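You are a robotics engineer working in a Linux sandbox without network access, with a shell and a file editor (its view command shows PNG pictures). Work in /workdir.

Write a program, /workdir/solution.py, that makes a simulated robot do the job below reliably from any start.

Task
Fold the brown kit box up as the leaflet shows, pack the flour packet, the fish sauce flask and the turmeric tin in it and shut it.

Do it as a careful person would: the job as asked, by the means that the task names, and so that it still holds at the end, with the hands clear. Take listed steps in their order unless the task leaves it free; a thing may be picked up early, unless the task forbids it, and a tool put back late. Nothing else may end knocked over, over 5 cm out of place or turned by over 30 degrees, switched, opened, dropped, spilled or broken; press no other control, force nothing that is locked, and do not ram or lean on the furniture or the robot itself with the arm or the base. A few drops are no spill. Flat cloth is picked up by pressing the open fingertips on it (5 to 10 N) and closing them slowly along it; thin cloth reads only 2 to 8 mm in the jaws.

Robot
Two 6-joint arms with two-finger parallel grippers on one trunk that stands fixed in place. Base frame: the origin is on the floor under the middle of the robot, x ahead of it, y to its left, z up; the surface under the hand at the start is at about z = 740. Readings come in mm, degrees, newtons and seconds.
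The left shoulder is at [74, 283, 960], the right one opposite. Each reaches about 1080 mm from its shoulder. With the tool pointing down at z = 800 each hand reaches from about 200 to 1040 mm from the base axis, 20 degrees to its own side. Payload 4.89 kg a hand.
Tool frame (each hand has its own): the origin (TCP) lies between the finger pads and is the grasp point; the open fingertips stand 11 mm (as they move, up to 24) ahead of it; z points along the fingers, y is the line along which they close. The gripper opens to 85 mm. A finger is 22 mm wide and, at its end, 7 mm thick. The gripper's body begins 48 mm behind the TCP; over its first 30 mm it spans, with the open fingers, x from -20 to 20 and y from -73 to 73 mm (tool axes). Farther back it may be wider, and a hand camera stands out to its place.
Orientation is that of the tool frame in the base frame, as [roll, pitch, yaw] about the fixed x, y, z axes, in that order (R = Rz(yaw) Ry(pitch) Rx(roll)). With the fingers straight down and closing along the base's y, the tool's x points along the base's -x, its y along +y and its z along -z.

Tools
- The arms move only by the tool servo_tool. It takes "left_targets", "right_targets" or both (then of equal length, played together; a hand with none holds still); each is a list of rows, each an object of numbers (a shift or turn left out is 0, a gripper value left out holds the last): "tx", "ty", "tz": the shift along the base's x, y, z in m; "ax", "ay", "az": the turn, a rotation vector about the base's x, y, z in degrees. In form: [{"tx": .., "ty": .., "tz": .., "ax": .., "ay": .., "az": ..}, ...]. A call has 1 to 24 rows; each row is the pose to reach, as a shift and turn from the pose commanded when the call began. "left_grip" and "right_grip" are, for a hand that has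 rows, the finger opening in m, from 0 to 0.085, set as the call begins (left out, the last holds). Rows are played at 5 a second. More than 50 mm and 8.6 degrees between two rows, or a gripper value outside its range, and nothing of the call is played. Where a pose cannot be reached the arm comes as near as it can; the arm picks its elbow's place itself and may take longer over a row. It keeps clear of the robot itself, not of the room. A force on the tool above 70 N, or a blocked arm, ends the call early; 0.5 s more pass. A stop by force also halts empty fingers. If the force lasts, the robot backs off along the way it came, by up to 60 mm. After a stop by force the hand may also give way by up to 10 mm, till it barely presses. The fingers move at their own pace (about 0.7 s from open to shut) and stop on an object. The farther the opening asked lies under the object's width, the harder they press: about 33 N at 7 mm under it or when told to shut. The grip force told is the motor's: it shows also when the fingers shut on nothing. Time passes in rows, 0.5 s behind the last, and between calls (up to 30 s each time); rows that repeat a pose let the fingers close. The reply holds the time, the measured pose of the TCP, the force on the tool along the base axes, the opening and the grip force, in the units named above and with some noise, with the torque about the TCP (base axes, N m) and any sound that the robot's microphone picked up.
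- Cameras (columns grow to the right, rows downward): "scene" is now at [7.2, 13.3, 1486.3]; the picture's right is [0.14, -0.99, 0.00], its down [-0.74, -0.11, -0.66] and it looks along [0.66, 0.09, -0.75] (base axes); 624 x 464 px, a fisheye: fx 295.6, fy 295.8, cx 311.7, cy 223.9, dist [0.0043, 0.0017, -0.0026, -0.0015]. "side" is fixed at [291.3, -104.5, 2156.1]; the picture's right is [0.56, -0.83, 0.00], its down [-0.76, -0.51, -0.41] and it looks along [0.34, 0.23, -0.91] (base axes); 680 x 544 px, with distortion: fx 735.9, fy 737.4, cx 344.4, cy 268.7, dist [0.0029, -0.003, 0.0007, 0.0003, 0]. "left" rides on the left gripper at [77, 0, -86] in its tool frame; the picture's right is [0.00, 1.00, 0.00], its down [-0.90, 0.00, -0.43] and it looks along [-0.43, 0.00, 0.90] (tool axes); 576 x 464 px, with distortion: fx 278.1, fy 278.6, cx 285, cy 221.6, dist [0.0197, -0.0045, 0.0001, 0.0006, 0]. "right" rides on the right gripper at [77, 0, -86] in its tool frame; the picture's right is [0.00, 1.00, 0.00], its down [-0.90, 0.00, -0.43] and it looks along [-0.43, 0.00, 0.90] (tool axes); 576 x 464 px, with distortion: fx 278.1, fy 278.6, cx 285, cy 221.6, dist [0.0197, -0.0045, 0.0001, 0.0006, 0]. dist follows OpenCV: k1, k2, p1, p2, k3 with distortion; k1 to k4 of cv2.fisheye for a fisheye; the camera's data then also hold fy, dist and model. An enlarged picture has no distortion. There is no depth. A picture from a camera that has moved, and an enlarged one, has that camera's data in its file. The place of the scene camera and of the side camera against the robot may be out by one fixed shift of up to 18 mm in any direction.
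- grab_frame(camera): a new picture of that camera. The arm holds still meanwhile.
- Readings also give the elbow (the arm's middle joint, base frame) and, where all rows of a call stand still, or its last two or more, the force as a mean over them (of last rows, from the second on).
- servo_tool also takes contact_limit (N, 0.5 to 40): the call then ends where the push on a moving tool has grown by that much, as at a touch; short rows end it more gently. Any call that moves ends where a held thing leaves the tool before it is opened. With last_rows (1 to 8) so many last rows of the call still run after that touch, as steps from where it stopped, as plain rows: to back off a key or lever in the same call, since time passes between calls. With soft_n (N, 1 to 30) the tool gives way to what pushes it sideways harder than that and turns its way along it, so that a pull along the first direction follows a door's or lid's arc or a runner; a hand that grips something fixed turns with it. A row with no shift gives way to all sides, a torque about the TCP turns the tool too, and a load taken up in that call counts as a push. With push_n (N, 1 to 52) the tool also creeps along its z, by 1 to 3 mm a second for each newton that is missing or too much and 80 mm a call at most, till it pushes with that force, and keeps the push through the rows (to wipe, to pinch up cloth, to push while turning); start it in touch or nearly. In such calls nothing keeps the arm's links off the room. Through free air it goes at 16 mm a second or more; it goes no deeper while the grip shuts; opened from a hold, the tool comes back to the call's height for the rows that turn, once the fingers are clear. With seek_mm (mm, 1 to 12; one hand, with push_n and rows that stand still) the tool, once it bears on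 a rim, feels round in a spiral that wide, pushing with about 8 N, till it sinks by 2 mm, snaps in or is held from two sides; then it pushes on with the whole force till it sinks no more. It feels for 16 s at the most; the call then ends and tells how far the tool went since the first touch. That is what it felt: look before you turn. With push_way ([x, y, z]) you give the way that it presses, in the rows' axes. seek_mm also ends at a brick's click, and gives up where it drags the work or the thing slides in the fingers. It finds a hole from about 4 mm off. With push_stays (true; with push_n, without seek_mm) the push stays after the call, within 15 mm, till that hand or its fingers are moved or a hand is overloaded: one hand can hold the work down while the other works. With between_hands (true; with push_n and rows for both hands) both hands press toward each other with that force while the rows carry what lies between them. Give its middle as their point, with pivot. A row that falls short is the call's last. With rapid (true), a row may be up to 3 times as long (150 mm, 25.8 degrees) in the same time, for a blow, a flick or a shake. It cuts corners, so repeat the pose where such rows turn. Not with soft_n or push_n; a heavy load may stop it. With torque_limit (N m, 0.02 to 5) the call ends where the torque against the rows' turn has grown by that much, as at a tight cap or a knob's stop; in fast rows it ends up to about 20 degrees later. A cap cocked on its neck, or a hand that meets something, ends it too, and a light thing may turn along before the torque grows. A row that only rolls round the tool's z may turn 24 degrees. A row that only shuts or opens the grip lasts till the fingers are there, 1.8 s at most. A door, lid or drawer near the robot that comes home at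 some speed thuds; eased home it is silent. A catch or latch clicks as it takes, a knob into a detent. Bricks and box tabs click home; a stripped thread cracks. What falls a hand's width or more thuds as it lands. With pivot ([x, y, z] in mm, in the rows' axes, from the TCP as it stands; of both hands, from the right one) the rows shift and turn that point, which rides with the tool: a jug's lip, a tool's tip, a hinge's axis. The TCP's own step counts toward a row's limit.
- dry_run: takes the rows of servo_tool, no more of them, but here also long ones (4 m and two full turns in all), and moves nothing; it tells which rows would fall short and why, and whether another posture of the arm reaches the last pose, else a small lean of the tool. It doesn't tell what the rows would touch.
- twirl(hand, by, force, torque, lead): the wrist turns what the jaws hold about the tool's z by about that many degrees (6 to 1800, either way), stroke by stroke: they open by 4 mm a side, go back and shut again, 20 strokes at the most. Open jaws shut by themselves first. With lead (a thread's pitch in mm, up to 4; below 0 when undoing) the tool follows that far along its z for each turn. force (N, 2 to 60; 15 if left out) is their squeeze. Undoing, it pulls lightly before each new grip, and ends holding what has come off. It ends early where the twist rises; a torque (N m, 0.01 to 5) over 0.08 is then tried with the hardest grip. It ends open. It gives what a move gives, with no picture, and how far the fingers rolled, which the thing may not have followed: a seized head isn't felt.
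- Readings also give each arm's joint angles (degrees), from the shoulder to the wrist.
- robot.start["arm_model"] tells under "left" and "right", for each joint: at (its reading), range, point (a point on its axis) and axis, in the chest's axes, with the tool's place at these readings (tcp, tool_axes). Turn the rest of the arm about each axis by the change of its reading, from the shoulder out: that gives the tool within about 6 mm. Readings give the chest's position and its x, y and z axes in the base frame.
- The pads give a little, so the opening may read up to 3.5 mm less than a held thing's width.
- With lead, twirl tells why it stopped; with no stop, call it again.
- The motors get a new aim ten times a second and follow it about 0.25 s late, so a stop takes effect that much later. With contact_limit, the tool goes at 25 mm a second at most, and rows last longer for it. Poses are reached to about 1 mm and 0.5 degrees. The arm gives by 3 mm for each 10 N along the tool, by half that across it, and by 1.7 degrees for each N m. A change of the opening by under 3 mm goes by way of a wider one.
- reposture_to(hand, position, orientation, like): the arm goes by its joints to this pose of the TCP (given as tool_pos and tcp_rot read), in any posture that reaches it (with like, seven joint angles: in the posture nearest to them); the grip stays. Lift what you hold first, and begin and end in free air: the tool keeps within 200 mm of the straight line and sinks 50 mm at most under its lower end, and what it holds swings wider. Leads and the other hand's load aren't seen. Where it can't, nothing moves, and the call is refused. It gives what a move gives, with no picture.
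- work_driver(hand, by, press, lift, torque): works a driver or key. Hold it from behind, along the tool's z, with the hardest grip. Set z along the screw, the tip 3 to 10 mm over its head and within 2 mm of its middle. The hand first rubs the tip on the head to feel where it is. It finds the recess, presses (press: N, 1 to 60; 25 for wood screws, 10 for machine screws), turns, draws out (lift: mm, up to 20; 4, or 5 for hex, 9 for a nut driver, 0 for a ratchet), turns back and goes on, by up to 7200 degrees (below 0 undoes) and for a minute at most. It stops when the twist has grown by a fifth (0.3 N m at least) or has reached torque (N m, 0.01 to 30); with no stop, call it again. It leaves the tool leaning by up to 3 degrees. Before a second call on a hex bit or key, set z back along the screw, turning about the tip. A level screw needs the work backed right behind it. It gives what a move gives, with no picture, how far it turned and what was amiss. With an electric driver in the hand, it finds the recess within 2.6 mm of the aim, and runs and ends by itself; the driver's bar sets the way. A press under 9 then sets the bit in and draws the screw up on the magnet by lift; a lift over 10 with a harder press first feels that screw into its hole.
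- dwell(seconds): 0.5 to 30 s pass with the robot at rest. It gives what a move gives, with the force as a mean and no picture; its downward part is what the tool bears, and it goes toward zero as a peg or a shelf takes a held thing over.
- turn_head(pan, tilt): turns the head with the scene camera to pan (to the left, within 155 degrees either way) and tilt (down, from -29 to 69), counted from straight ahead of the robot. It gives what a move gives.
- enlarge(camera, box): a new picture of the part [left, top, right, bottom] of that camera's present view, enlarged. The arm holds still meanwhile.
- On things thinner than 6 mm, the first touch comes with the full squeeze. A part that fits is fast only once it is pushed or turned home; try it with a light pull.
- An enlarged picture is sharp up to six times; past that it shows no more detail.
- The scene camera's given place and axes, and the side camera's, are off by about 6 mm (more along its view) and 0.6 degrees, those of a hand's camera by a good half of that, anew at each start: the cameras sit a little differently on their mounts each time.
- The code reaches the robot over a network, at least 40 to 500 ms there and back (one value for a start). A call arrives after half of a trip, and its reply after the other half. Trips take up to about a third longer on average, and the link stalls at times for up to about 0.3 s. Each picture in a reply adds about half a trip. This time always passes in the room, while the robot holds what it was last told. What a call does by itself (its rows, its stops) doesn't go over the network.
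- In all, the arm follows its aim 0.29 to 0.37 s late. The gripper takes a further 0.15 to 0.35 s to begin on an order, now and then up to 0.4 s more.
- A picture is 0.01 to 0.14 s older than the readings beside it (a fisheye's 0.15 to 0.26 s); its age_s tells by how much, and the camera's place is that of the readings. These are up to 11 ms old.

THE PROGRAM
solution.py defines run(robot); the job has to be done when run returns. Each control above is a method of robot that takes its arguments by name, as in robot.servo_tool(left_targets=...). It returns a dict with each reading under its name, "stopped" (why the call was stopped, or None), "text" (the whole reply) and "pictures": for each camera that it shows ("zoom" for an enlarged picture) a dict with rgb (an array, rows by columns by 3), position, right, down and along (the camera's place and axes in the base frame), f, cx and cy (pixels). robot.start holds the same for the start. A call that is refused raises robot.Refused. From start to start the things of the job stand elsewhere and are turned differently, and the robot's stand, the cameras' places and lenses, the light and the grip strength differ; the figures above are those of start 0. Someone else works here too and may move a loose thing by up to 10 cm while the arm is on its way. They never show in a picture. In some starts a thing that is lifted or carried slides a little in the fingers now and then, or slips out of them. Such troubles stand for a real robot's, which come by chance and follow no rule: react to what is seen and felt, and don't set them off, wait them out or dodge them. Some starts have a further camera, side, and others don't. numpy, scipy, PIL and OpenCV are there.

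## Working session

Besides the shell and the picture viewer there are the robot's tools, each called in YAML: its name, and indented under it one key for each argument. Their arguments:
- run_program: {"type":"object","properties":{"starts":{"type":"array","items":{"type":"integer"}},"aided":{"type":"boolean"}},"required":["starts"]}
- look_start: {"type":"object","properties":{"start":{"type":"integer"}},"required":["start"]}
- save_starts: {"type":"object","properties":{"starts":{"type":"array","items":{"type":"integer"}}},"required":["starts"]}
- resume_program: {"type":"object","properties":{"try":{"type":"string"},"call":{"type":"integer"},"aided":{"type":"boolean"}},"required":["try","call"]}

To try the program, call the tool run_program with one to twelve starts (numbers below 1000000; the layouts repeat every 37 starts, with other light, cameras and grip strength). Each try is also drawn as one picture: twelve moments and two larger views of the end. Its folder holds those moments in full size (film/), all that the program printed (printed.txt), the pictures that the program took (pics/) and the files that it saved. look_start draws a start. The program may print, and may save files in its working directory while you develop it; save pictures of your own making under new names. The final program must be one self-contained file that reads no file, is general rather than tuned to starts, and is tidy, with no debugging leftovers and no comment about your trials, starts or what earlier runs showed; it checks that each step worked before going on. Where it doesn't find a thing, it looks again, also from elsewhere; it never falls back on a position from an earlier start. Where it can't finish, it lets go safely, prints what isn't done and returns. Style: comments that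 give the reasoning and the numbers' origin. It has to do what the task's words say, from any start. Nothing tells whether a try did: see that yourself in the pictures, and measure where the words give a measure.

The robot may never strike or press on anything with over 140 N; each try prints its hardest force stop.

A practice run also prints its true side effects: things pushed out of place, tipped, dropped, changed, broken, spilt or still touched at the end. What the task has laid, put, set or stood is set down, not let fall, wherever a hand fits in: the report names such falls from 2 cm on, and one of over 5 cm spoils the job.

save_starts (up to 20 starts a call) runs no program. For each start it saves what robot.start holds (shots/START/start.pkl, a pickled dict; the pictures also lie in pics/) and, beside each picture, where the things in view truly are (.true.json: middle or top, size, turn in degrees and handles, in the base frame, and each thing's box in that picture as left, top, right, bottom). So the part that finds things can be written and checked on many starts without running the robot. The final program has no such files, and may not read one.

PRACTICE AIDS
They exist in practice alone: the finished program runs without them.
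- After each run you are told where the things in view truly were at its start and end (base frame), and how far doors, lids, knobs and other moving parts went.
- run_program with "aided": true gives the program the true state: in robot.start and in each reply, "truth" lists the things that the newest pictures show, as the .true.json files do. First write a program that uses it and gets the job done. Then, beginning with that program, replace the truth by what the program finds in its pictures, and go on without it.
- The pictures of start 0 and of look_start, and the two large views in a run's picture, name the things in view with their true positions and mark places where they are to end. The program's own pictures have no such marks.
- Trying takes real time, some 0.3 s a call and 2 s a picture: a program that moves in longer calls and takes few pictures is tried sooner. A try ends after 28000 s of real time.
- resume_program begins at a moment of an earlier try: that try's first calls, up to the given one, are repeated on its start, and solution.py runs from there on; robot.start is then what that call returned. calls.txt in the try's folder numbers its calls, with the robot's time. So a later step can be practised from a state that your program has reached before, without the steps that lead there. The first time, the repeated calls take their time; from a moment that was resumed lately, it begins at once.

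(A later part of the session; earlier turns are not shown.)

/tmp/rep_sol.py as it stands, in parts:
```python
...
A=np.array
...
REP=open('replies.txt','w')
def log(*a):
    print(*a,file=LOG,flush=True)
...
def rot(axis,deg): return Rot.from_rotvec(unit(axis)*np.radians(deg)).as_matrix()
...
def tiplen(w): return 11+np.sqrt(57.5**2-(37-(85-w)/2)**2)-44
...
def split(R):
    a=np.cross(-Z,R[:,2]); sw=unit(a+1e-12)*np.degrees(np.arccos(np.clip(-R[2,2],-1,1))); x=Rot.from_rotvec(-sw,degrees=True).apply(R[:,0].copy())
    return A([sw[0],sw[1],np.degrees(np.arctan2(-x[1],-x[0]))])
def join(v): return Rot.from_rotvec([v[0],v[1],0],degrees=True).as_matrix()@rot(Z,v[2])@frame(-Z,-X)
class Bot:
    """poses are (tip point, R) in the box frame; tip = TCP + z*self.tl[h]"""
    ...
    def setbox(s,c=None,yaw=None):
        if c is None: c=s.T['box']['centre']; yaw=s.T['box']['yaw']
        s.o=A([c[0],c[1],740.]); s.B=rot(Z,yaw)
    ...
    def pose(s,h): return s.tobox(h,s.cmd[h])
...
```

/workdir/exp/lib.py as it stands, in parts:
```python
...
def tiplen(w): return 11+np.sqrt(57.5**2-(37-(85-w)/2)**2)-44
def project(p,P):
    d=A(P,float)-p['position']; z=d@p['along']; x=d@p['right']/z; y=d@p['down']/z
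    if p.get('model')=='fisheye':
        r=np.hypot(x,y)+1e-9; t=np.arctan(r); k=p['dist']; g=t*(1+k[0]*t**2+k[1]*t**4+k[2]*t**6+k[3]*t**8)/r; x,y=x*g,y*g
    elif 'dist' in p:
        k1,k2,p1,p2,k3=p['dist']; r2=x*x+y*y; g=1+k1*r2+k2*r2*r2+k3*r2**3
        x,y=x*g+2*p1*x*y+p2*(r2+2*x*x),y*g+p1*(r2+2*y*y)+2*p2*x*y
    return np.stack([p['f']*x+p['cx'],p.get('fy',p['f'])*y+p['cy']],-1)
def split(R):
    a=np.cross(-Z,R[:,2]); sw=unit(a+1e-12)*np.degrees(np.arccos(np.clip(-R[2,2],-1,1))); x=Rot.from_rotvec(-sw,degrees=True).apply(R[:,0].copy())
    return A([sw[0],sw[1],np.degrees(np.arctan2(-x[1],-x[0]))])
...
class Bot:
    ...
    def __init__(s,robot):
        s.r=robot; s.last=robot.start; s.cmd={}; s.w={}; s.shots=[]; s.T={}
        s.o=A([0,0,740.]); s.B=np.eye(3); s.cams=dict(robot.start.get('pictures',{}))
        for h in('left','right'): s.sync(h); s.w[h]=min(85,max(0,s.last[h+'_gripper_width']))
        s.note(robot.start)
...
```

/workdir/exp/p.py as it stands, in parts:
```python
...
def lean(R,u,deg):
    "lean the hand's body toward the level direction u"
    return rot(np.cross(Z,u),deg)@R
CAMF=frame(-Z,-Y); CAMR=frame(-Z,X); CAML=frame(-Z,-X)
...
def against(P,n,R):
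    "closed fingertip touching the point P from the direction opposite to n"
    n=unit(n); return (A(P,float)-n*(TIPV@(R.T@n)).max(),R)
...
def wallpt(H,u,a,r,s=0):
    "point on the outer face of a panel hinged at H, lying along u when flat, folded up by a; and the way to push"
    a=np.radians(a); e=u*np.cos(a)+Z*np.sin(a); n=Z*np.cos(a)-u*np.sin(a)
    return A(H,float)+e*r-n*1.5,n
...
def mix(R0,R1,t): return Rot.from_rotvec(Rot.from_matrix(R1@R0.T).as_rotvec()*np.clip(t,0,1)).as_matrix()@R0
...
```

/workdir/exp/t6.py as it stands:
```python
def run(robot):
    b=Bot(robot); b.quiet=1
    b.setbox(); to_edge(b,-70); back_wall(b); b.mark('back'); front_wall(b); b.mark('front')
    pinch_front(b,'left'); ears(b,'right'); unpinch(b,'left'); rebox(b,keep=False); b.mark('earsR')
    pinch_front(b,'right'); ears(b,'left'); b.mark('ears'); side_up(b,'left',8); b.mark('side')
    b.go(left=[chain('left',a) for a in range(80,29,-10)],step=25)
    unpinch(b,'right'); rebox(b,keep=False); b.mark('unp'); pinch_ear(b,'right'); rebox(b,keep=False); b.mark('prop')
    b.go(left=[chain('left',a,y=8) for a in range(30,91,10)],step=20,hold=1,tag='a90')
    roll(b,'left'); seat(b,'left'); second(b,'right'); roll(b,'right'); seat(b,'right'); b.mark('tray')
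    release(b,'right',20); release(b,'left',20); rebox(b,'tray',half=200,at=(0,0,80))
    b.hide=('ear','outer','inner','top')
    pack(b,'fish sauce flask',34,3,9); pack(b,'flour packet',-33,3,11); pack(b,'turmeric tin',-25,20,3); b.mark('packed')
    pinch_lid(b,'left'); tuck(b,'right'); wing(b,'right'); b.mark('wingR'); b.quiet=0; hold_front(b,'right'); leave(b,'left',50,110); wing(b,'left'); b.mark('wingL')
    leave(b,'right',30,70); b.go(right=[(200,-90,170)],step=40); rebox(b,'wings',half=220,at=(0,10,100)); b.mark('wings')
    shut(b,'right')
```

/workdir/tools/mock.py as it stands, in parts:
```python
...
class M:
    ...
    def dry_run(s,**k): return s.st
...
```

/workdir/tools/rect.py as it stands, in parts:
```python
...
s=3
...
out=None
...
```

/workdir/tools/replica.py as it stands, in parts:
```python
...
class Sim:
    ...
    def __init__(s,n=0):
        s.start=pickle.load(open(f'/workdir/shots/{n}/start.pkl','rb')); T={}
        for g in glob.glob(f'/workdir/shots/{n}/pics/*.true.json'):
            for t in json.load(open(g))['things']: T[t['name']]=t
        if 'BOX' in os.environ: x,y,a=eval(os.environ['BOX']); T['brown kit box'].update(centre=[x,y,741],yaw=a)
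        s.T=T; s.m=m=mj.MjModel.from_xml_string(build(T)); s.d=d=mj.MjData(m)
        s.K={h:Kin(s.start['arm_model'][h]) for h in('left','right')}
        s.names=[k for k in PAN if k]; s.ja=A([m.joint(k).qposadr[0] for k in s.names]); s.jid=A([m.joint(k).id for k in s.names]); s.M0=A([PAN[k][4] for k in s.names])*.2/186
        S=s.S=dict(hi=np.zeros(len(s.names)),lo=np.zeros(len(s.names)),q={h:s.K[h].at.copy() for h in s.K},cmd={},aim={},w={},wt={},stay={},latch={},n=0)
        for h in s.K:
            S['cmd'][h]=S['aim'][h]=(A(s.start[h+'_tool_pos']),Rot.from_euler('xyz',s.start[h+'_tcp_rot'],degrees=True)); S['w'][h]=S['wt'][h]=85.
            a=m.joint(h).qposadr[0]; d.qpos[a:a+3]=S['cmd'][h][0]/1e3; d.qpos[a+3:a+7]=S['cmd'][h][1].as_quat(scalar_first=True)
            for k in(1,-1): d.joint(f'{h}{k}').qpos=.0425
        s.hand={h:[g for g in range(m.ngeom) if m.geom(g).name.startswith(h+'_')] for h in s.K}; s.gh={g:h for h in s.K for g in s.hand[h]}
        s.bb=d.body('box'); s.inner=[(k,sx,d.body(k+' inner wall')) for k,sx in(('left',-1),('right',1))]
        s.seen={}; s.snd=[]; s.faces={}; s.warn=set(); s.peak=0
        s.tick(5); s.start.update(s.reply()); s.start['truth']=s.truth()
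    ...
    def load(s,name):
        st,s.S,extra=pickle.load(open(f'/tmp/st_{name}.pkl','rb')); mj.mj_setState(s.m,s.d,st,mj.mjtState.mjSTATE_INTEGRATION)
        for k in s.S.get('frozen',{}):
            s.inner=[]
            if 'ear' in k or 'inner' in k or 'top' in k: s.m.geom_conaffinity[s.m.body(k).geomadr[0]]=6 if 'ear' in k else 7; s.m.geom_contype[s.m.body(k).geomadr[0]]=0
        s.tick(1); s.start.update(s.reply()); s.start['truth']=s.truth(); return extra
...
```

```bash
cd /workdir; cat > /tmp/rec.py <<'E'
import sys
REC=[]
_go=Bot.go
def go(s,left=None,right=None,**k):
    st=[f.f_code.co_name for f in (sys._getframe(1),sys._getframe(2),sys._getframe(3))]; st=[x for x in st if x not in('run','<module>','_run_code','_run_module_code','run_path')][-1:] or ['run']
    P={'left':left,'right':right}; n=max(len(p) for p in P.values() if p is not None)
    for h in k.get('grip',{}): s.w[h]=np.ravel(k['grip'][h])[-1]
    cur={h:s.pose(h) for h in P}
    for i in range(n):
        for h in P:
            if P[h] is not None and i<len(P[h]):
                q=P[h][i]; cur[h]=(A(q[0],float),q[1]) if len(q)==2 else (A(q,float),cur[h][1])
        REC.append((st[0],[np.r_[cur[h][0]-cur[h][1][:,2]*tiplen(s.w[h]),Rot.from_matrix(cur[h][1]).as_rotvec(degrees=True)].round(1).tolist() for h in P]))
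    return _go(s,left,right,**k)
Bot.go=go
Bot.setbox=lambda s,c=None,yaw=None:(setattr(s,'o',A([645,68,740.])),setattr(s,'B',rot(Z,-90)))
_run=run
def run(r):
    _run(r); pickle.dump(REC,open('/tmp/REC.pkl','wb'))
E
./mk exp/p.py exp/p2.py exp/p3.py exp/t6.py /tmp/rec.py; cat > /tmp/mkscan.py <<'E'
import pickle,numpy as np
from scipy.spatial.transform import Rotation as Rot
R=pickle.load(open('/tmp/REC.pkl','rb')); out=[R[0]]
d=lambda a,b:max(max(np.linalg.norm(np.subtract(x[:3],y[:3]))/30,np.degrees((Rot.from_rotvec(x[3:],degrees=True)*Rot.from_rotvec(y[3:],degrees=True).inv()).magnitude())/10) for x,y in zip(a,b))
for i,r in enumerate(R[1:-1],1):
    if d(r[1],out[-1][1])>1 or (d(r[1],R[i+1][1])>1.5 and d(r[1],out[-1][1])>.2): out.append(r)
print(len(R),len(out))
open('/workdir/exp/scan.py','w').write('SEQ='+repr(out)+'''
def run(robot):
    b=Bot(robot); b.setbox([620,0],-90)
    b.go(left=[((-280,40,280),b.pose('left')[1]),((-280,0,280),CAMF)],right=[((280,0,280),CAMF)],step=45)
    B=b.B; first=1
    for bx,by in POS:
        log('=====',bx,by); o=A([bx,by,740.])
        for a in range(0,len(SEQ),12):
            ch=SEQ[a:a+13]; st=ch[0][0]; args={}
            for j,h in enumerate(('left','right')):
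                p0,R0=b.cmd[h]; L=[(o+B@A(r[1][j][:3]),B@Rot.from_rotvec(r[1][j][3:],degrees=True).as_matrix()) for r in ch]
                Rm=join((split(R0)+split(L[0][1]))/2); L=[(p0,Rm),(p0,L[0][1])]+L
                args[h+'_targets']=[dict(zip(('tx','ty','tz','ax','ay','az'),map(float,[*(p-p0)/1000,*Rot.from_matrix(R@R0.T).as_rotvec(degrees=True)]))) for p,R in L]
            try: t=robot.dry_run(**args)['text']
            except robot.Refused as e: t='REFUSED '+str(e)
            print(bx,by,a,[r[0] for r in ch],t,file=REP,flush=True)
POS=[(460,0),(540,0),(620,0),(680,0)]
''')
E
python3 /tmp/mkscan.py; ./mk exp/p.py exp/scan.py
```

```text
mock ok 172 calls 407 s
445 220
mock ok 1 calls 2 s
```

resume_program:
  try: "025_start0"
  call: 187
  aided: true

```text
start 0: the program ran to its end; ended at 452 s after 78 calls; force stops 0; side effects: none; picture: runs/029_start0/film.png
truly, at the start (base frame, mm): brown kit box middle [691.0, 68.0, 741.0], turned -90.0 degrees; flour packet middle [664.0, 453.0, 748.0], turned -146.0 degrees; brown kit box inside top [695.0, 68.0, 743.0], turned -90.0 degrees; fish sauce flask middle [724.0, -288.0, 748.0], turned -164.0 degrees; turmeric tin middle [838.0, -215.0, 748.0], turned -55.0 degrees; brown kit box left inner wall middle [692.0, 277.0, 741.0], turned to 0.0 degrees (shut 90.0, open 0.0); brown kit box right front ear middle [599.0, -47.0, 741.0], turned to -0.0 degrees (shut 90.0, open 0.0); brown kit box left wall top middle [692.0, 238.0, 741.0], turned to 0.0 degrees (shut 90.0, open 0.0); brown kit box right inner wall middle [690.0, -141.0, 741.0], turned to 0.0 degrees (shut 90.0, open 0.0); brown kit box left front ear middle [600.0, 184.0, 741.0], turned to -0.0 degrees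 (shut 90.0, open 0.0); brown kit box right wall top middle [691.0, -102.0, 741.0], turned to 0.0 degrees (shut 90.0, open 0.0); brown kit box left outer wall middle [691.0, 198.0, 741.0], turned to -0.0 degrees (shut 90.0, open 0.0); brown kit box right outer wall middle [691.0, -62.0, 741.0], turned to -0.0 degrees (shut 90.0, open 0.0); brown kit box front wall middle [598.0, 69.0, 741.0], turned to -0.0 degrees (shut 90.0, open 0.0); brown kit box left back ear middle [783.0, 183.0, 741.0], turned to 0.0 degrees (shut 90.0, open 0.0); brown kit box right back ear middle [782.0, -47.0, 741.0], turned to 0.0 degrees (shut 90.0, open 0.0)
truly, at the end (base frame, mm): brown kit box middle [644.0, 68.0, 741.0], turned -90.0 degrees; flour packet middle [645.0, 100.0, 751.0], turned -179.0 degrees; brown kit box inside top [648.0, 68.0, 743.0], turned -90.0 degrees; fish sauce flask middle [645.0, 33.0, 751.0], turned -179.0 degrees; turmeric tin middle [645.0, 92.0, 768.0], turned -54.0 degrees; brown kit box left lid wing middle [674.0, 150.0, 869.0], turned to 90.3 degrees (shut 90.0, open 0.0); brown kit box tuck flap middle [675.0, 68.0, 943.0], turned to 55.4 degrees (shut 90.0, open 0.0); brown kit box left wall top middle [644.0, 158.0, 815.0], turned to 90.1 degrees (shut 90.0, open 0.0); brown kit box lid middle [701.0, 68.0, 869.0], turned to -1.3 degrees (shut 90.0, open 0.0); brown kit box left outer wall middle [644.0, 162.0, 778.0], turned to 89.6 degrees (shut 90.0, open 0.0); brown kit box left front ear middle [613.0, 158.0, 777.0], turned to 89.5 degrees (shut 90.0, open 0.0); brown kit box left inner wall middle [644.0, 154.0, 779.0], turned to 89.4 degrees (shut 90.0, open 0.0); brown kit box right lid wing middle [674.0, -14.0, 869.0], turned to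 89.4 degrees (shut 90.0, open 0.0); brown kit box front wall middle [587.0, 68.0, 778.0], turned to 89.8 degrees (shut 90.0, open 0.0); brown kit box back wall middle [700.0, 68.0, 778.0], turned to 90.3 degrees (shut 90.0, open 0.0); brown kit box right wall top middle [644.0, -22.0, 814.0], turned to 91.6 degrees (shut 90.0, open 0.0)
truly, parts that move: brown kit box left inner wall turns from 90 (shut) to 0 (open) degrees: 0 at the start, 0 to 89.4 on the way, 89.4 at the end; brown kit box right front ear turns from 90 (shut) to 0 (open) degrees: -0 at the start, -0 to 89.5 on the way, 89.5 at the end; brown kit box left wall top turns from 90 (shut) to 0 (open) degrees: 0 at the start, 0 to 90.1 on the way, 90.1 at the end; brown kit box right inner wall turns from 90 (shut) to 0 (open) degrees: 0 at the start, 0 to 0 on the way, 0 at the end; brown kit box left front ear turns from 90 (shut) to 0 (open) degrees: -0 at the start, -0 to 89.5 on the way, 89.5 at the end; brown kit box right wall top turns from 90 (shut) to 0 (open) degrees: 0 at the start, 0 to 91.6 on the way, 91.6 at the end; brown kit box left outer wall turns from 90 (shut) to 0 (open) degrees: -0 at the start, -0 to 89.6 on the way, 89.6 at the end; brown kit box right outer wall turns from 90 (shut) to 0 (open) degrees: -0 at the start, -0 to 89.6 on the way, 89.6 at the end
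```

```bash
cd /workdir; ./last | head -3; grep -v "^left_\|^right_\|^time\|^chest\|^head" L/replies.txt | cut -c1-700 | head -30
```

```text
/workdir/runs/029_start0
===== 460 0
===== 540 0
left joints allow a turn about the tool's z of: [200.0, -140.0]
right joints allow a turn about the tool's z of: [170.0, -170.0]

left joints allow a turn about the tool's z of: [170.0, -170.0]
right joints allow a turn about the tool's z of: [170.0, -170.0]

460 0 0 ['to_edge', 'to_edge', 'to_edge', 'to_edge', 'to_edge', 'to_edge', 'back_wall', 'back_wall', 'back_wall', 'back_wall', 'back_wall', 'back_wall', 'back_wall'] every row is in reach
460 0 12 ['back_wall', 'back_wall', 'back_wall', 'back_wall', 'back_wall', 'back_wall', 'back_wall', 'back_wall', 'back_wall', 'back_wall', 'back_wall', 'back_wall', 'back_wall'] every row is in reach
460 0 24 ['back_wall', 'back_wall', 'back_wall', 'back_wall', 'front_wall', 'front_wall', 'front_wall', 'front_wall', 'front_wall', 'front_wall', 'front_wall', 'front_wall', 'front_wall'] right hand would fall short: row 9, 10, 11, 12, 13, 14, 15 (row 9: the arm would meet the robot's body; short by 25.0 mm and 12.0 degrees; another posture of the arm reaches the last pose)
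460 0 36 ['front_wall', 'front_wall', 'front_wall', 'front_wall', 'front_wall', 'front_wall', 'front_wall', 'front_wall', 'front_wall', 'front_wall', 'front_wall', 'front_wall', 'pinch_front'] right hand would fall short: row 14, 15 (row 14: the arm would meet the robot's body; short by 105.0 mm and 0.0 degrees; another posture of the arm reaches the last pose)
460 0 48 ['pinch_front', 'pinch_front', 'pinch_front', 'ears', 'ears', 'ears', 'ears', 'ears', 'ears', 'ears', 'ears', 'ears', 'ears'] right hand would fall short: row 3, 4, 5, 6 (row 3: the arm would meet the robot's body; short by 87.0 mm and 0.0 degrees; another posture of the arm reaches the last pose)
460 0 60 ['ears', 'ears', 'ears', 'ears', 'ears', 'ears', 'ears', 'ears', 'ears', 'ears', 'ears', 'unpinch', 'unpinch'] every row is in reach
460 0 72 ['unpinch', 'unpinch', 'pinch_front', 'pinch_front', 'pinch_front', 'ears', 'ears', 'ears', 'ears', 'ears', 'ears', 'ears', 'ears'] every row is in reach
460 0 84 ['ears', 'ears', 'ears', 'ears', 'ears', 'ears', 'ears', 'ears', 'ears', 'ears', 'ears', 'ears', 'ears'] left hand would fall short: row 7, 8 (row 7: the arm would meet the robot's body; short by 14.0 mm and 0.0 degrees; another posture of the arm reaches the last pose)
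460 0 96 ['ears', 'side_up', 'side_up', 'side_up', 'side_up', 'side_up', 'side_up', 'side_up', 'side_up', 'run', 'run', 'run', 'unpinch'] every row is in reach
460 0 108 ['unpinch', 'unpinch', 'unpinch', 'pinch_ear', 'pinch_ear', 'pinch_ear', 'run', 'run', 'run', 'roll', 'roll', 'roll', 'roll'] every row is in reach
460 0 120 ['roll', 'second', 'second', 'second', 'second', 'second', 'second', 'second', 'second', 'second', 'second', 'roll', 'roll'] every row is in reach
460 0 132 ['roll', 'roll', 'roll', 'release', 'release', 'release', 'release', 'release', 'pack', 'pack', 'pack', 'pack', 'pack'] every row is in reach
460 0 144 ['pack', 'pack', 'pack', 'pack', 'pack', 'pack', 'pack', 'pack', 'pack', 'pack', 'pack', 'pack', 'pack'] every row is in reach
460 0 156 ['pack', 'pack', 'pack', 'pack', 'pack', 'pack', 'pack', 'pack', 'pack', 'pack', 'pack', 'pack', 'pack'] every row is in reach
460 0 168 ['pack', 'pack', 'pinch_lid', 'pinch_lid', 'tuck', 'tuck', 'tuck', 'tuck', 'tuck', 'tuck', 'tuck', 'tuck', 'wing'] every row is in reach
460 0 180 ['wing', 'wing', 'wing', 'wing', 'wing', 'wing', 'wing', 'wing', 'hold_front', 'hold_front', 'hold_front', 'leave', 'wing'] every row is in reach
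460 0 192 ['wing', 'wing', 'wing', 'wing', 'wing', 'wing', 'wing', 'wing', 'leave', 'run', 'shut', 'shut', 'shut'] every row is in reach
460 0 204 ['shut', 'shut', 'shut', 'shut', 'shut', 'shut', 'shut', 'shut', 'shut', 'shut', 'shut', 'shut', 'shut'] every row is in reach
460 0 216 ['shut', 'shut', 'shut', 'shut'] every row is in reach
540 0 0 ['to_edge', 'to_edge', 'to_edge', 'to_edge', 'to_edge', 'to_edge', 'back_wall', 'back_wall', 'back_wall', 'back_wall', 'back_wall', 'back_wall', 'back_wall'] every row is in reach
540 0 12 ['back_wall', 'back_wall', 'back_wall', 'back_wall', 'back_wall', 'back_wall', 'back_wall', 'back_wall', 'back_wall', 'back_wall', 'back_wall', 'back_wall', 'back_wall'] every row is in reach
540 0 24 ['back_wall', 'back_wall', 'back_wall', 'back_wall', 'front_wall', 'front_wall', 'front_wall', 'front_wall', 'front_wall', 'front_wall', 'front_wall', 'front_wall', 'front_wall'] every row is in reach
540 0 36 ['front_wall', 'front_wall', 'front_wall', 'front_wall', 'front_wall', 'front_wall', 'front_wall', 'front_wall', 'front_wall', 'front_wall', 'front_wall', 'front_wall', 'pinch_front'] right hand would fall short: row 14, 15 (row 14: the arm would meet the robot's body; short by 27.0 mm and 0.0 degrees; no clear posture reaches the last pose from here; it does with the tool turned by [-12.0, 1.0, -9.0] degrees about the base axes)
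540 0 48 ['pinch_front', 'pinch_front', 'pinch_front', 'ears', 'ears', 'ears', 'ears', 'ears', 'ears', 'ears', 'ears', 'ears', 'ears'] right hand would fall short: row 3, 4, 5 (row 3: the arm would meet the robot's body; short by 16.0 mm and 0.0 degrees; another posture of the arm reaches the last pose)
```

```bash
cd /workdir; cat > tools/scansum.py <<'E'
import re,sys
exec(open('/workdir/exp/scan.py').read().split('\n')[0])
for l in open('/workdir/L/replies.txt'):
    m=re.match(r'(-?\d+) (-?\d+) (\d+) \[.*?\] (.*)',l)
    if m: pos=m.group(1,2); a=int(m.group(3)); l=m.group(4)
    for h,rows,why in re.findall(r'(left|right) hand would fall short: row ([\d, ]+) \((.*?); short by',l):
        rs=[int(x) for x in rows.split(',')]; ix=[a+r-3 for r in rs if r>2]
        print(pos,h,why[7:45],ix,[(SEQ[i][0],SEQ[i][1][h=='right'][:3]) for i in ix[:1]+ix[-1:]])
E
python3 tools/scansum.py
```

```text
('460', '0') right the arm would meet the robot's body [30, 31, 32, 33, 34, 35, 36] [('front_wall', [170.0, -179.2, 99.6]), ('front_wall', [50.0, -128.3, -11.6])]
('460', '0') right  the arm would meet the robot's body [47, 48] [('front_wall', [252.1, -133.8, 119.8]), ('pinch_front', [252.1, -133.8, 119.8])]
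('460', '0') right the arm would meet the robot's body [48, 49, 50, 51] [('pinch_front', [252.1, -133.8, 119.8]), ('ears', [252.5, 106.3, 78.1])]
('460', '0') left the arm would meet the robot's body [88, 89] [('ears', [-192.5, -106.3, 36.1]), ('ears', [-142.5, -106.3, 28.1])]
('540', '0') right  the arm would meet the robot's body [47, 48] [('front_wall', [252.1, -133.8, 119.8]), ('pinch_front', [252.1, -133.8, 119.8])]
('540', '0') right the arm would meet the robot's body [48, 49, 50] [('pinch_front', [252.1, -133.8, 119.8]), ('pinch_front', [252.1, -133.8, 119.8])]
```

```bash
cd /workdir; cat > exp/scan2.py <<'E'
def run(robot):
    b=Bot(robot); b.setbox([620,0],-90)
    b.go(left=[((-280,40,280),b.pose('left')[1]),((-280,0,280),CAMF)],right=[((200,0,280),CAMF)],step=45)
    B=b.B; p0,R0=b.cmd['right']
    def test(L,o):
        L=[(o+B@(A(p,float)-R[:,2]*24.2),B@R) for p,R in L]
        t=robot.dry_run(right_targets=[dict(zip(('tx','ty','tz','ax','ay','az'),map(float,[*(p-p0)/1000,*Rot.from_matrix(R@R0.T).as_rotvec(degrees=True)]))) for p,R in L])['text']
        import re
        m=re.search(r'short: row ([\d, ]+) .*?short by ([\d.]+)',t); return m.group(1).replace(' ','')+'/'+m.group(2) if m else 'ok'
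    for bx,by in((455,0),(455,-110),(455,90),(490,0)):
        for a,c,yaw in((36,0,0),(30,0,0),(25,0,0),(20,0,0),(30,20,0),(25,25,0),(30,-15,0),(30,0,40),(30,0,-40)):
            Ra=lean(lean(rot(Z,yaw)@CAMF,-Y,a),X,c); R1=lean(lean(CAMF,-Y,30),X,30); H=(50,-56.5,1.5); P=lambda t,r=56:against(*wallpt(H,-Y,t,r),mix(Ra,R1,(t-50)/50))
            L=[((150,-100,150),CAMF),((50,-160,50),Ra),P(-20,90),P(-25,66),P(0,62),P(30,59),P(60),P(90),P(120),((120,-140,70),R1),((250,-100,130),CAMF)]
            log(bx,by,a,c,yaw,test(L,A([bx,by,740.])))
E
./mk exp/p.py exp/scan2.py
```

```text
mock ok 1 calls 1 s
```

resume_program:
  try: "025_start0"
  call: 187
  aided: true

```text
start 0: the program ran to its end; ended at 448 s after 38 calls; force stops 0; side effects: none; picture: runs/030_start0/film.png
truly, at the start (base frame, mm): brown kit box middle [691.0, 68.0, 741.0], turned -90.0 degrees; flour packet middle [664.0, 453.0, 748.0], turned -146.0 degrees; brown kit box inside top [695.0, 68.0, 743.0], turned -90.0 degrees; fish sauce flask middle [724.0, -288.0, 748.0], turned -164.0 degrees; turmeric tin middle [838.0, -215.0, 748.0], turned -55.0 degrees; brown kit box left inner wall middle [692.0, 277.0, 741.0], turned to 0.0 degrees (shut 90.0, open 0.0); brown kit box right front ear middle [599.0, -47.0, 741.0], turned to -0.0 degrees (shut 90.0, open 0.0); brown kit box left wall top middle [692.0, 238.0, 741.0], turned to 0.0 degrees (shut 90.0, open 0.0); brown kit box right inner wall middle [690.0, -141.0, 741.0], turned to 0.0 degrees (shut 90.0, open 0.0); brown kit box left front ear middle [600.0, 184.0, 741.0], turned to -0.0 degrees (shut 90.0, open 0.0); brown kit box right wall top middle [691.0, -102.0, 741.0], turned to 0.0 degrees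 (shut 90.0, open 0.0); brown kit box left outer wall middle [691.0, 198.0, 741.0], turned to -0.0 degrees (shut 90.0, open 0.0); brown kit box right outer wall middle [691.0, -62.0, 741.0], turned to -0.0 degrees (shut 90.0, open 0.0); brown kit box front wall middle [598.0, 69.0, 741.0], turned to -0.0 degrees (shut 90.0, open 0.0); brown kit box left back ear middle [783.0, 183.0, 741.0], turned to 0.0 degrees (shut 90.0, open 0.0); brown kit box right back ear middle [782.0, -47.0, 741.0], turned to 0.0 degrees (shut 90.0, open 0.0)
truly, at the end (base frame, mm): brown kit box middle [644.0, 68.0, 741.0], turned -90.0 degrees; flour packet middle [645.0, 100.0, 751.0], turned -179.0 degrees; brown kit box inside top [648.0, 68.0, 743.0], turned -90.0 degrees; fish sauce flask middle [645.0, 33.0, 751.0], turned -179.0 degrees; turmeric tin middle [645.0, 92.0, 768.0], turned -54.0 degrees; brown kit box left lid wing middle [674.0, 150.0, 869.0], turned to 90.3 degrees (shut 90.0, open 0.0); brown kit box tuck flap middle [675.0, 68.0, 943.0], turned to 55.4 degrees (shut 90.0, open 0.0); brown kit box left wall top middle [644.0, 158.0, 815.0], turned to 90.1 degrees (shut 90.0, open 0.0); brown kit box right lid wing middle [674.0, -14.0, 869.0], turned to 89.4 degrees (shut 90.0, open 0.0); brown kit box lid middle [701.0, 68.0, 869.0], turned to -1.3 degrees (shut 90.0, open 0.0); brown kit box left outer wall middle [644.0, 162.0, 778.0], turned to 89.6 degrees (shut 90.0, open 0.0); brown kit box left front ear middle [613.0, 158.0, 777.0], turned to 89.5 degrees (shut 90.0, open 0.0); brown kit box left inner wall middle [644.0, 154.0, 779.0], turned to 89.4 degrees (shut 90.0, open 0.0); brown kit box right wall top middle [644.0, -22.0, 814.0], turned to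 91.6 degrees (shut 90.0, open 0.0); brown kit box left back ear middle [675.0, 158.0, 776.0], turned to 89.5 degrees (shut 90.0, open 0.0); brown kit box right outer wall middle [644.0, -26.0, 778.0], turned to 89.6 degrees (shut 90.0, open 0.0)
truly, parts that move: brown kit box left inner wall turns from 90 (shut) to 0 (open) degrees: 0 at the start, 0 to 89.4 on the way, 89.4 at the end; brown kit box right front ear turns from 90 (shut) to 0 (open) degrees: -0 at the start, -0 to 89.5 on the way, 89.5 at the end; brown kit box left wall top turns from 90 (shut) to 0 (open) degrees: 0 at the start, 0 to 90.1 on the way, 90.1 at the end; brown kit box right inner wall turns from 90 (shut) to 0 (open) degrees: 0 at the start, 0 to 0 on the way, 0 at the end; brown kit box left front ear turns from 90 (shut) to 0 (open) degrees: -0 at the start, -0 to 89.5 on the way, 89.5 at the end; brown kit box right wall top turns from 90 (shut) to 0 (open) degrees: 0 at the start, 0 to 91.6 on the way, 91.6 at the end; brown kit box left outer wall turns from 90 (shut) to 0 (open) degrees: -0 at the start, -0 to 89.6 on the way, 89.6 at the end; brown kit box right outer wall turns from 90 (shut) to 0 (open) degrees: -0 at the start, -0 to 89.6 on the way, 89.6 at the end
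```

```bash
cd /workdir; ./last | paste - - - 
```

```text
/workdir/runs/030_start0	455 0 36 0 0 3,4,5,10,11/57.0	455 0 30 0 0 3,10,11/35.0
455 0 25 0 0 10,11/43.0	455 0 20 0 0 10,11/43.0	455 0 30 20 0 3,10,11/45.0
455 0 25 25 0 10,11/42.0	455 0 30 -15 0 3,10,11/42.0	455 0 30 0 40 10,11/43.0
455 0 30 0 -40 10,11/43.0	455 -110 36 0 0 2,3,4,5,6,7,8,9,10,11/46.0	455 -110 30 0 0 3,8,9,10,11/35.0
455 -110 25 0 0 8,9,10,11/12.0	455 -110 20 0 0 8,9,10,11/9.0	455 -110 30 20 0 2,3,4,5,6,7,8,9,10,11/72.0
455 -110 25 25 0 2,3,4,5,6,7,8,9,10,11/68.0	455 -110 30 -15 0 3,9,10,11/42.0	455 -110 30 0 40 8,9,10,11/13.0
455 -110 30 0 -40 2,3,4,5,8,9,10,11/30.0	455 90 36 0 0 3,4,5/57.0	455 90 30 0 0 3/33.0
455 90 25 0 0 ok	455 90 20 0 0 ok	455 90 30 20 0 3/45.0
455 90 25 25 0 ok	455 90 30 -15 0 3/42.0	455 90 30 0 40 ok
455 90 30 0 -40 ok	490 0 36 0 0 10,11/20.0	490 0 30 0 0 10,11/19.0
490 0 25 0 0 10,11/19.0	490 0 20 0 0 10,11/19.0	490 0 30 20 0 10,11/19.0
490 0 25 25 0 10,11/19.0	490 0 30 -15 0 10,11/20.0	490 0 30 0 40 10,11/22.0
490 0 30 0 -40 10,11/19.0		
```

```bash
cd /workdir
ls runs/025_start0/pics | head -80 | tr '\n' ' '; cat runs/025_start0/pics/$(ls runs/025_start0/pics | grep json | sed -n 8p); python3 - <<'E'
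import cv2,glob,numpy as np
F=sorted(glob.glob('/workdir/runs/025_start0/pics/*zoom*.png')); print(len(F),cv2.imread(F[0]).shape)
L=[cv2.resize(cv2.imread(f),(624,464)) for f in [F[i] for i in (0,2,4,5,6,7,8,9,12)]]
cv2.imwrite('/workdir/pics/z.jpg',np.vstack([np.hstack(L[i:i+3]) for i in (0,3,6)]))
E
```

```text
000_left.json 000_left.png 000_right.json 000_right.png 000_scene.json 000_scene.png 000_side.json 000_side.png 009_zoom.json 009_zoom.png 016_zoom.json 016_zoom.png 021_zoom.json 021_zoom.png 033_zoom.json 033_zoom.png 047_zoom.json 047_zoom.png 053_zoom.json 053_zoom.png 069_zoom.json 069_zoom.png 076_zoom.json 076_zoom.png 094_zoom.json 094_zoom.png 101_zoom.json 101_zoom.png 107_zoom.json 107_zoom.png 109_zoom.json 109_zoom.png 119_zoom.json 119_zoom.png 122_zoom.json 122_zoom.png 129_zoom.json 129_zoom.png 135_zoom.json 135_zoom.png 146_zoom.json 146_zoom.png 148_zoom.json 148_zoom.png 155_zoom.json 155_zoom.png 166_zoom.json 166_zoom.png 178_zoom.json 178_zoom.png 189_zoom.json 189_zoom.png 193_zoom.json 193_zoom.png 209_zoom.json 209_zoom.png 214_zoom.json 214_zoom.png 216_zoom.json 216_zoom.png 220_zoom.json 220_zoom.png 224_zoom.json 224_zoom.png 229_zoom.json 229_zoom.png 231_zoom.json 231_zoom.png 234_zoom.json 234_zoom.png 236_zoom.json 236_zoom.png 238_zoom.json 238_zoom.png 240_zoom.json 240_zoom.png 242_zoom.json 242_zoom.png 246_zoom.json 246_zoom.png {"position": [7.2, 13.3, 1486.3], "right": [0.1414, -0.99, 0.0], "down": [-0.7414, -0.1059, -0.6626], "along": [0.656, 0.0937, -0.7489], "f": 1692.9, "cx": 253.2, "cy": 305.4, "age_s": 0.19}40 (624, 624, 3)
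```

View /workdir/pics/z.jpg

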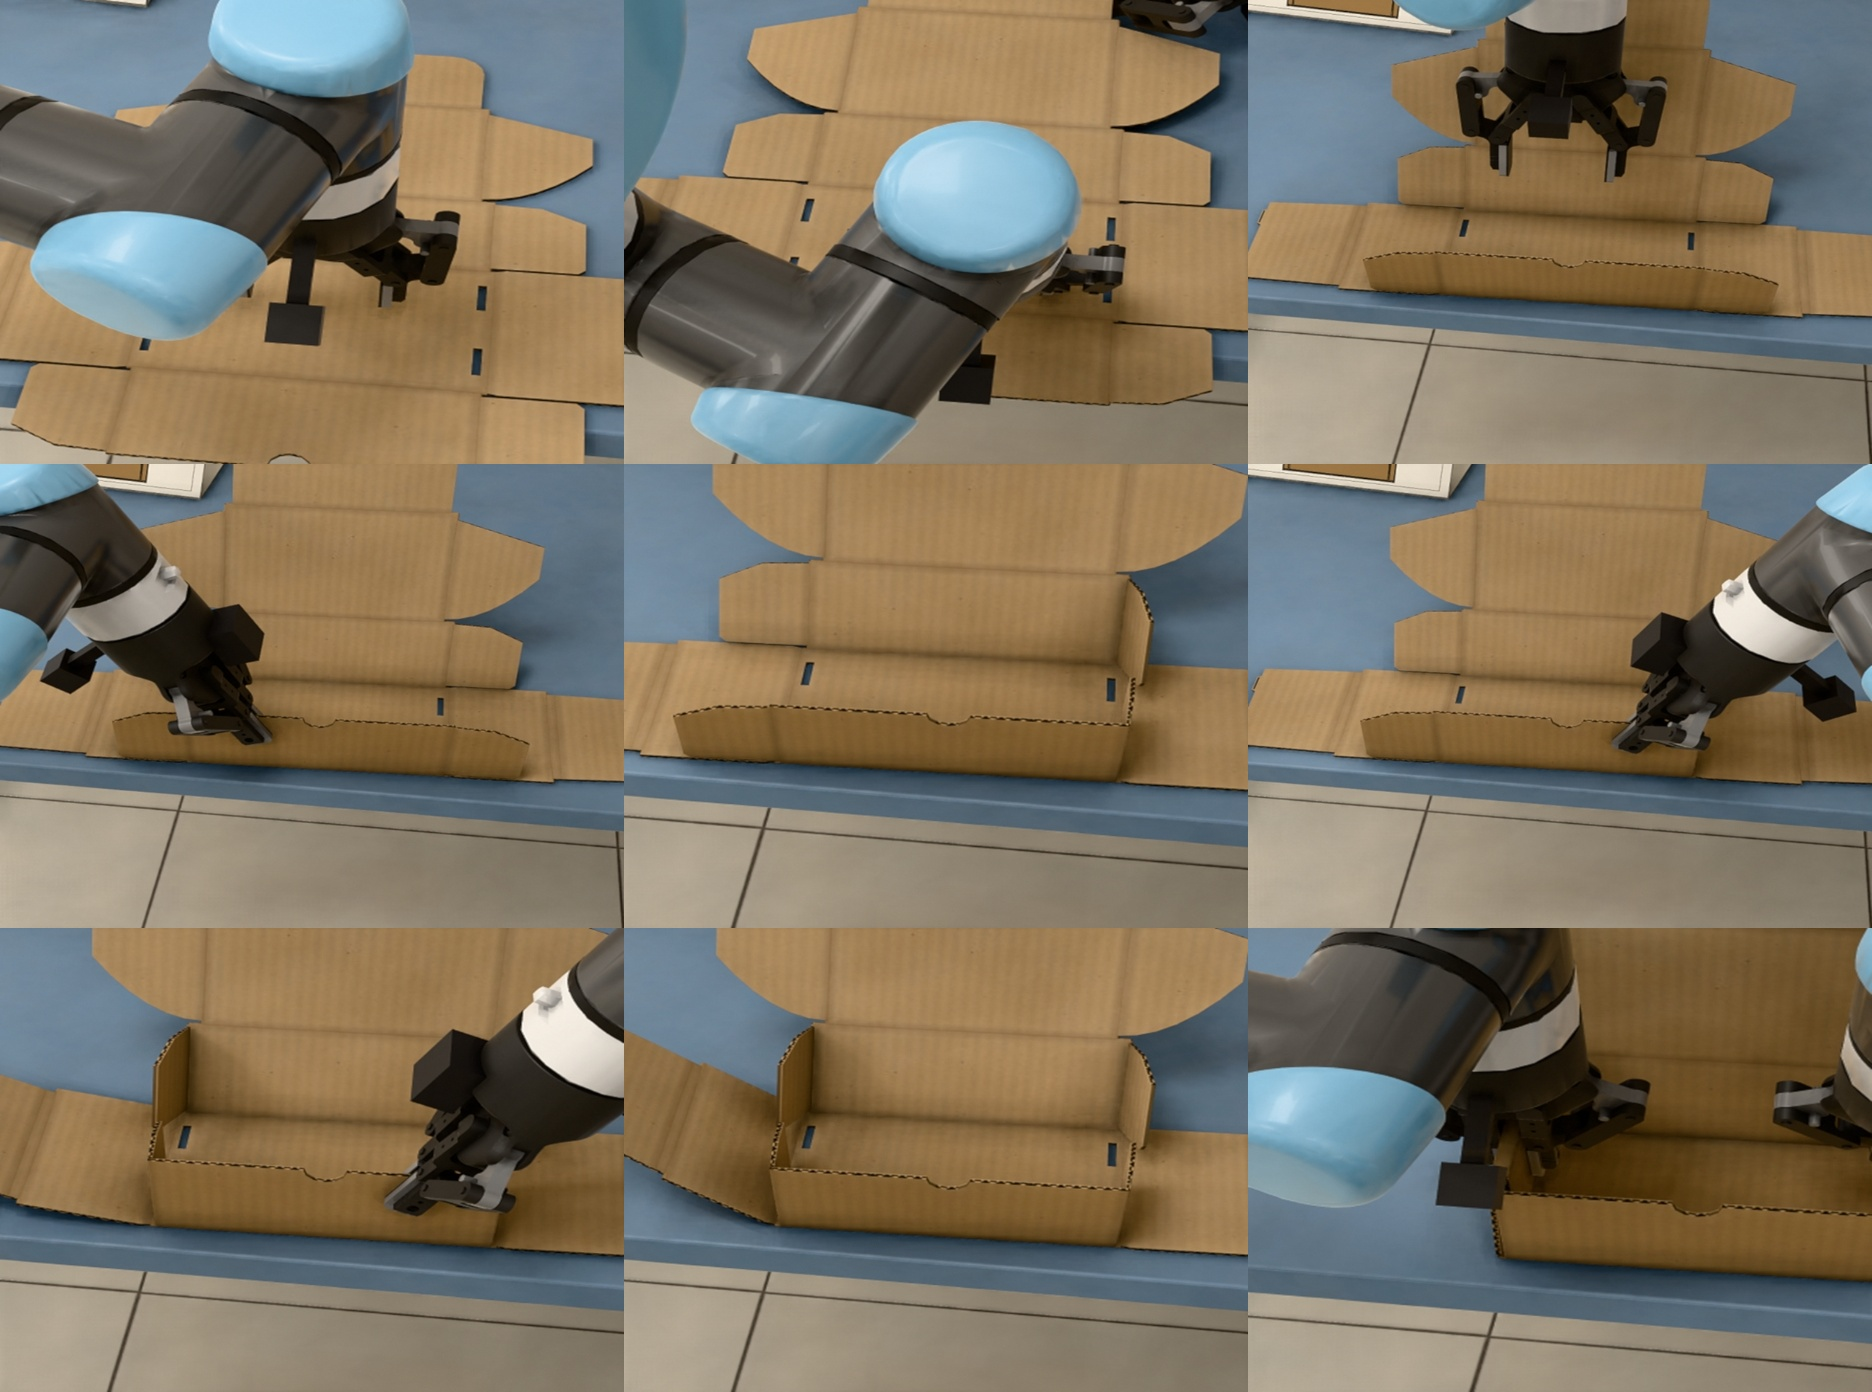

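```bash
cd /workdir; python3 - <<'E'
import pickle,numpy as np,cv2,json,glob
src=open('/workdir/exp/lib.py').read(); A=np.array
exec(src[src.index('def project'):src.index('def split')])
rows=[]
for nm,cam in(('flour packet','left'),('fish sauce flask','right'),('turmeric tin','right')):
    L=[]
    for n in range(37):
        s=pickle.load(open(f'shots/{n}/start.pkl','rb')); p=s['pictures'][cam]
        T={t['name']:t for t in json.load(open(f'shots/{n}/pics/000_{cam}.true.json'))['things']}
        if nm not in T: continue
        t=T[nm]; d=np.linalg.norm((A(t['centre'])-p['position'])[:2]); a=np.radians(t['yaw'])
        u,v=np.meshgrid(np.arange(-65,65,.5),np.arange(45,-45,-.5))
        uv=project(p,np.stack([t['centre'][0]+u*np.cos(a)-v*np.sin(a),t['centre'][1]+u*np.sin(a)+v*np.cos(a),756+0*u],-1)).astype('f4')
        L.append((d,cv2.remap(p['rgb'],uv[...,0],uv[...,1],cv2.INTER_CUBIC)))
    print(t); L.sort(key=lambda x:x[0]); rows.append(np.hstack([x[1] for x in L[:7]]))
cv2.imwrite('pics/goods.jpg',np.vstack(rows)[:,:,::-1])
# colour statistics, relative to the table
st={}
for n in range(37):
    s=pickle.load(open(f'shots/{n}/start.pkl','rb'))
    for cam in('scene','left','right'):
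        p=s['pictures'][cam]; im=p['rgb'].astype(float); T={t['name']:t for t in json.load(open(f'shots/{n}/pics/000_{cam}.true.json'))['things']}
        m=(im[...,2]>im[...,0]*1.2+5)&(im[...,2]>im[...,1]); ref=np.median(im[m],0); st.setdefault('table',[]).append([np.log(ref[0]/ref[2]),np.log(ref[1]/ref[2]),ref[2]/100])
        k=np.log((im+4)/(ref+4)); 
        for nm in('brown kit box','flour packet','fish sauce flask','turmeric tin'):
            if nm in T:
                l,t,r,b=np.clip(T[nm]['box'],0,999); q=k[t:b,l:r].reshape(-1,3)
                if len(q)<50: continue
                a=q[:,0]-q[:,2]; g=q[:,1]-q[:,2]; sel=a>np.percentile(a,85 if 'box' not in nm else 70); st.setdefault(nm,[]).append([np.median(a[sel]),np.median(g[sel]),np.median(q[sel,0])])
for k,v in st.items(): print(k,np.percentile(v,[0,5,50,95,100],axis=0).T.round(2).tolist())
E
```

```text
{'name': 'flour packet', 'centre': [663.0, 437.0, 748.0], 'size': [90.0, 52.0, 17.0], 'yaw': -151.0, 'tilt': 0, 'foot_top_z': [740.0, 757.0], 'box': [460, 189, 512, 252]}
{'name': 'fish sauce flask', 'centre': [740.0, -318.0, 748.0], 'size': [78.0, 36.0, 16.0], 'yaw': 131.0, 'tilt': 0, 'foot_top_z': [740.0, 756.0], 'box': [282, 234, 324, 271]}
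{'name': 'turmeric tin', 'centre': [602.0, -368.0, 748.0], 'size': [51.0, 51.0, 16.0], 'yaw': 173.0, 'tilt': 0, 'foot_top_z': [740.0, 756.0], 'box': [257, 155, 292, 190]}Traceback (most recent call last):
  File "<stdin>", line 27, in <module>
KeyError: 'box'
```

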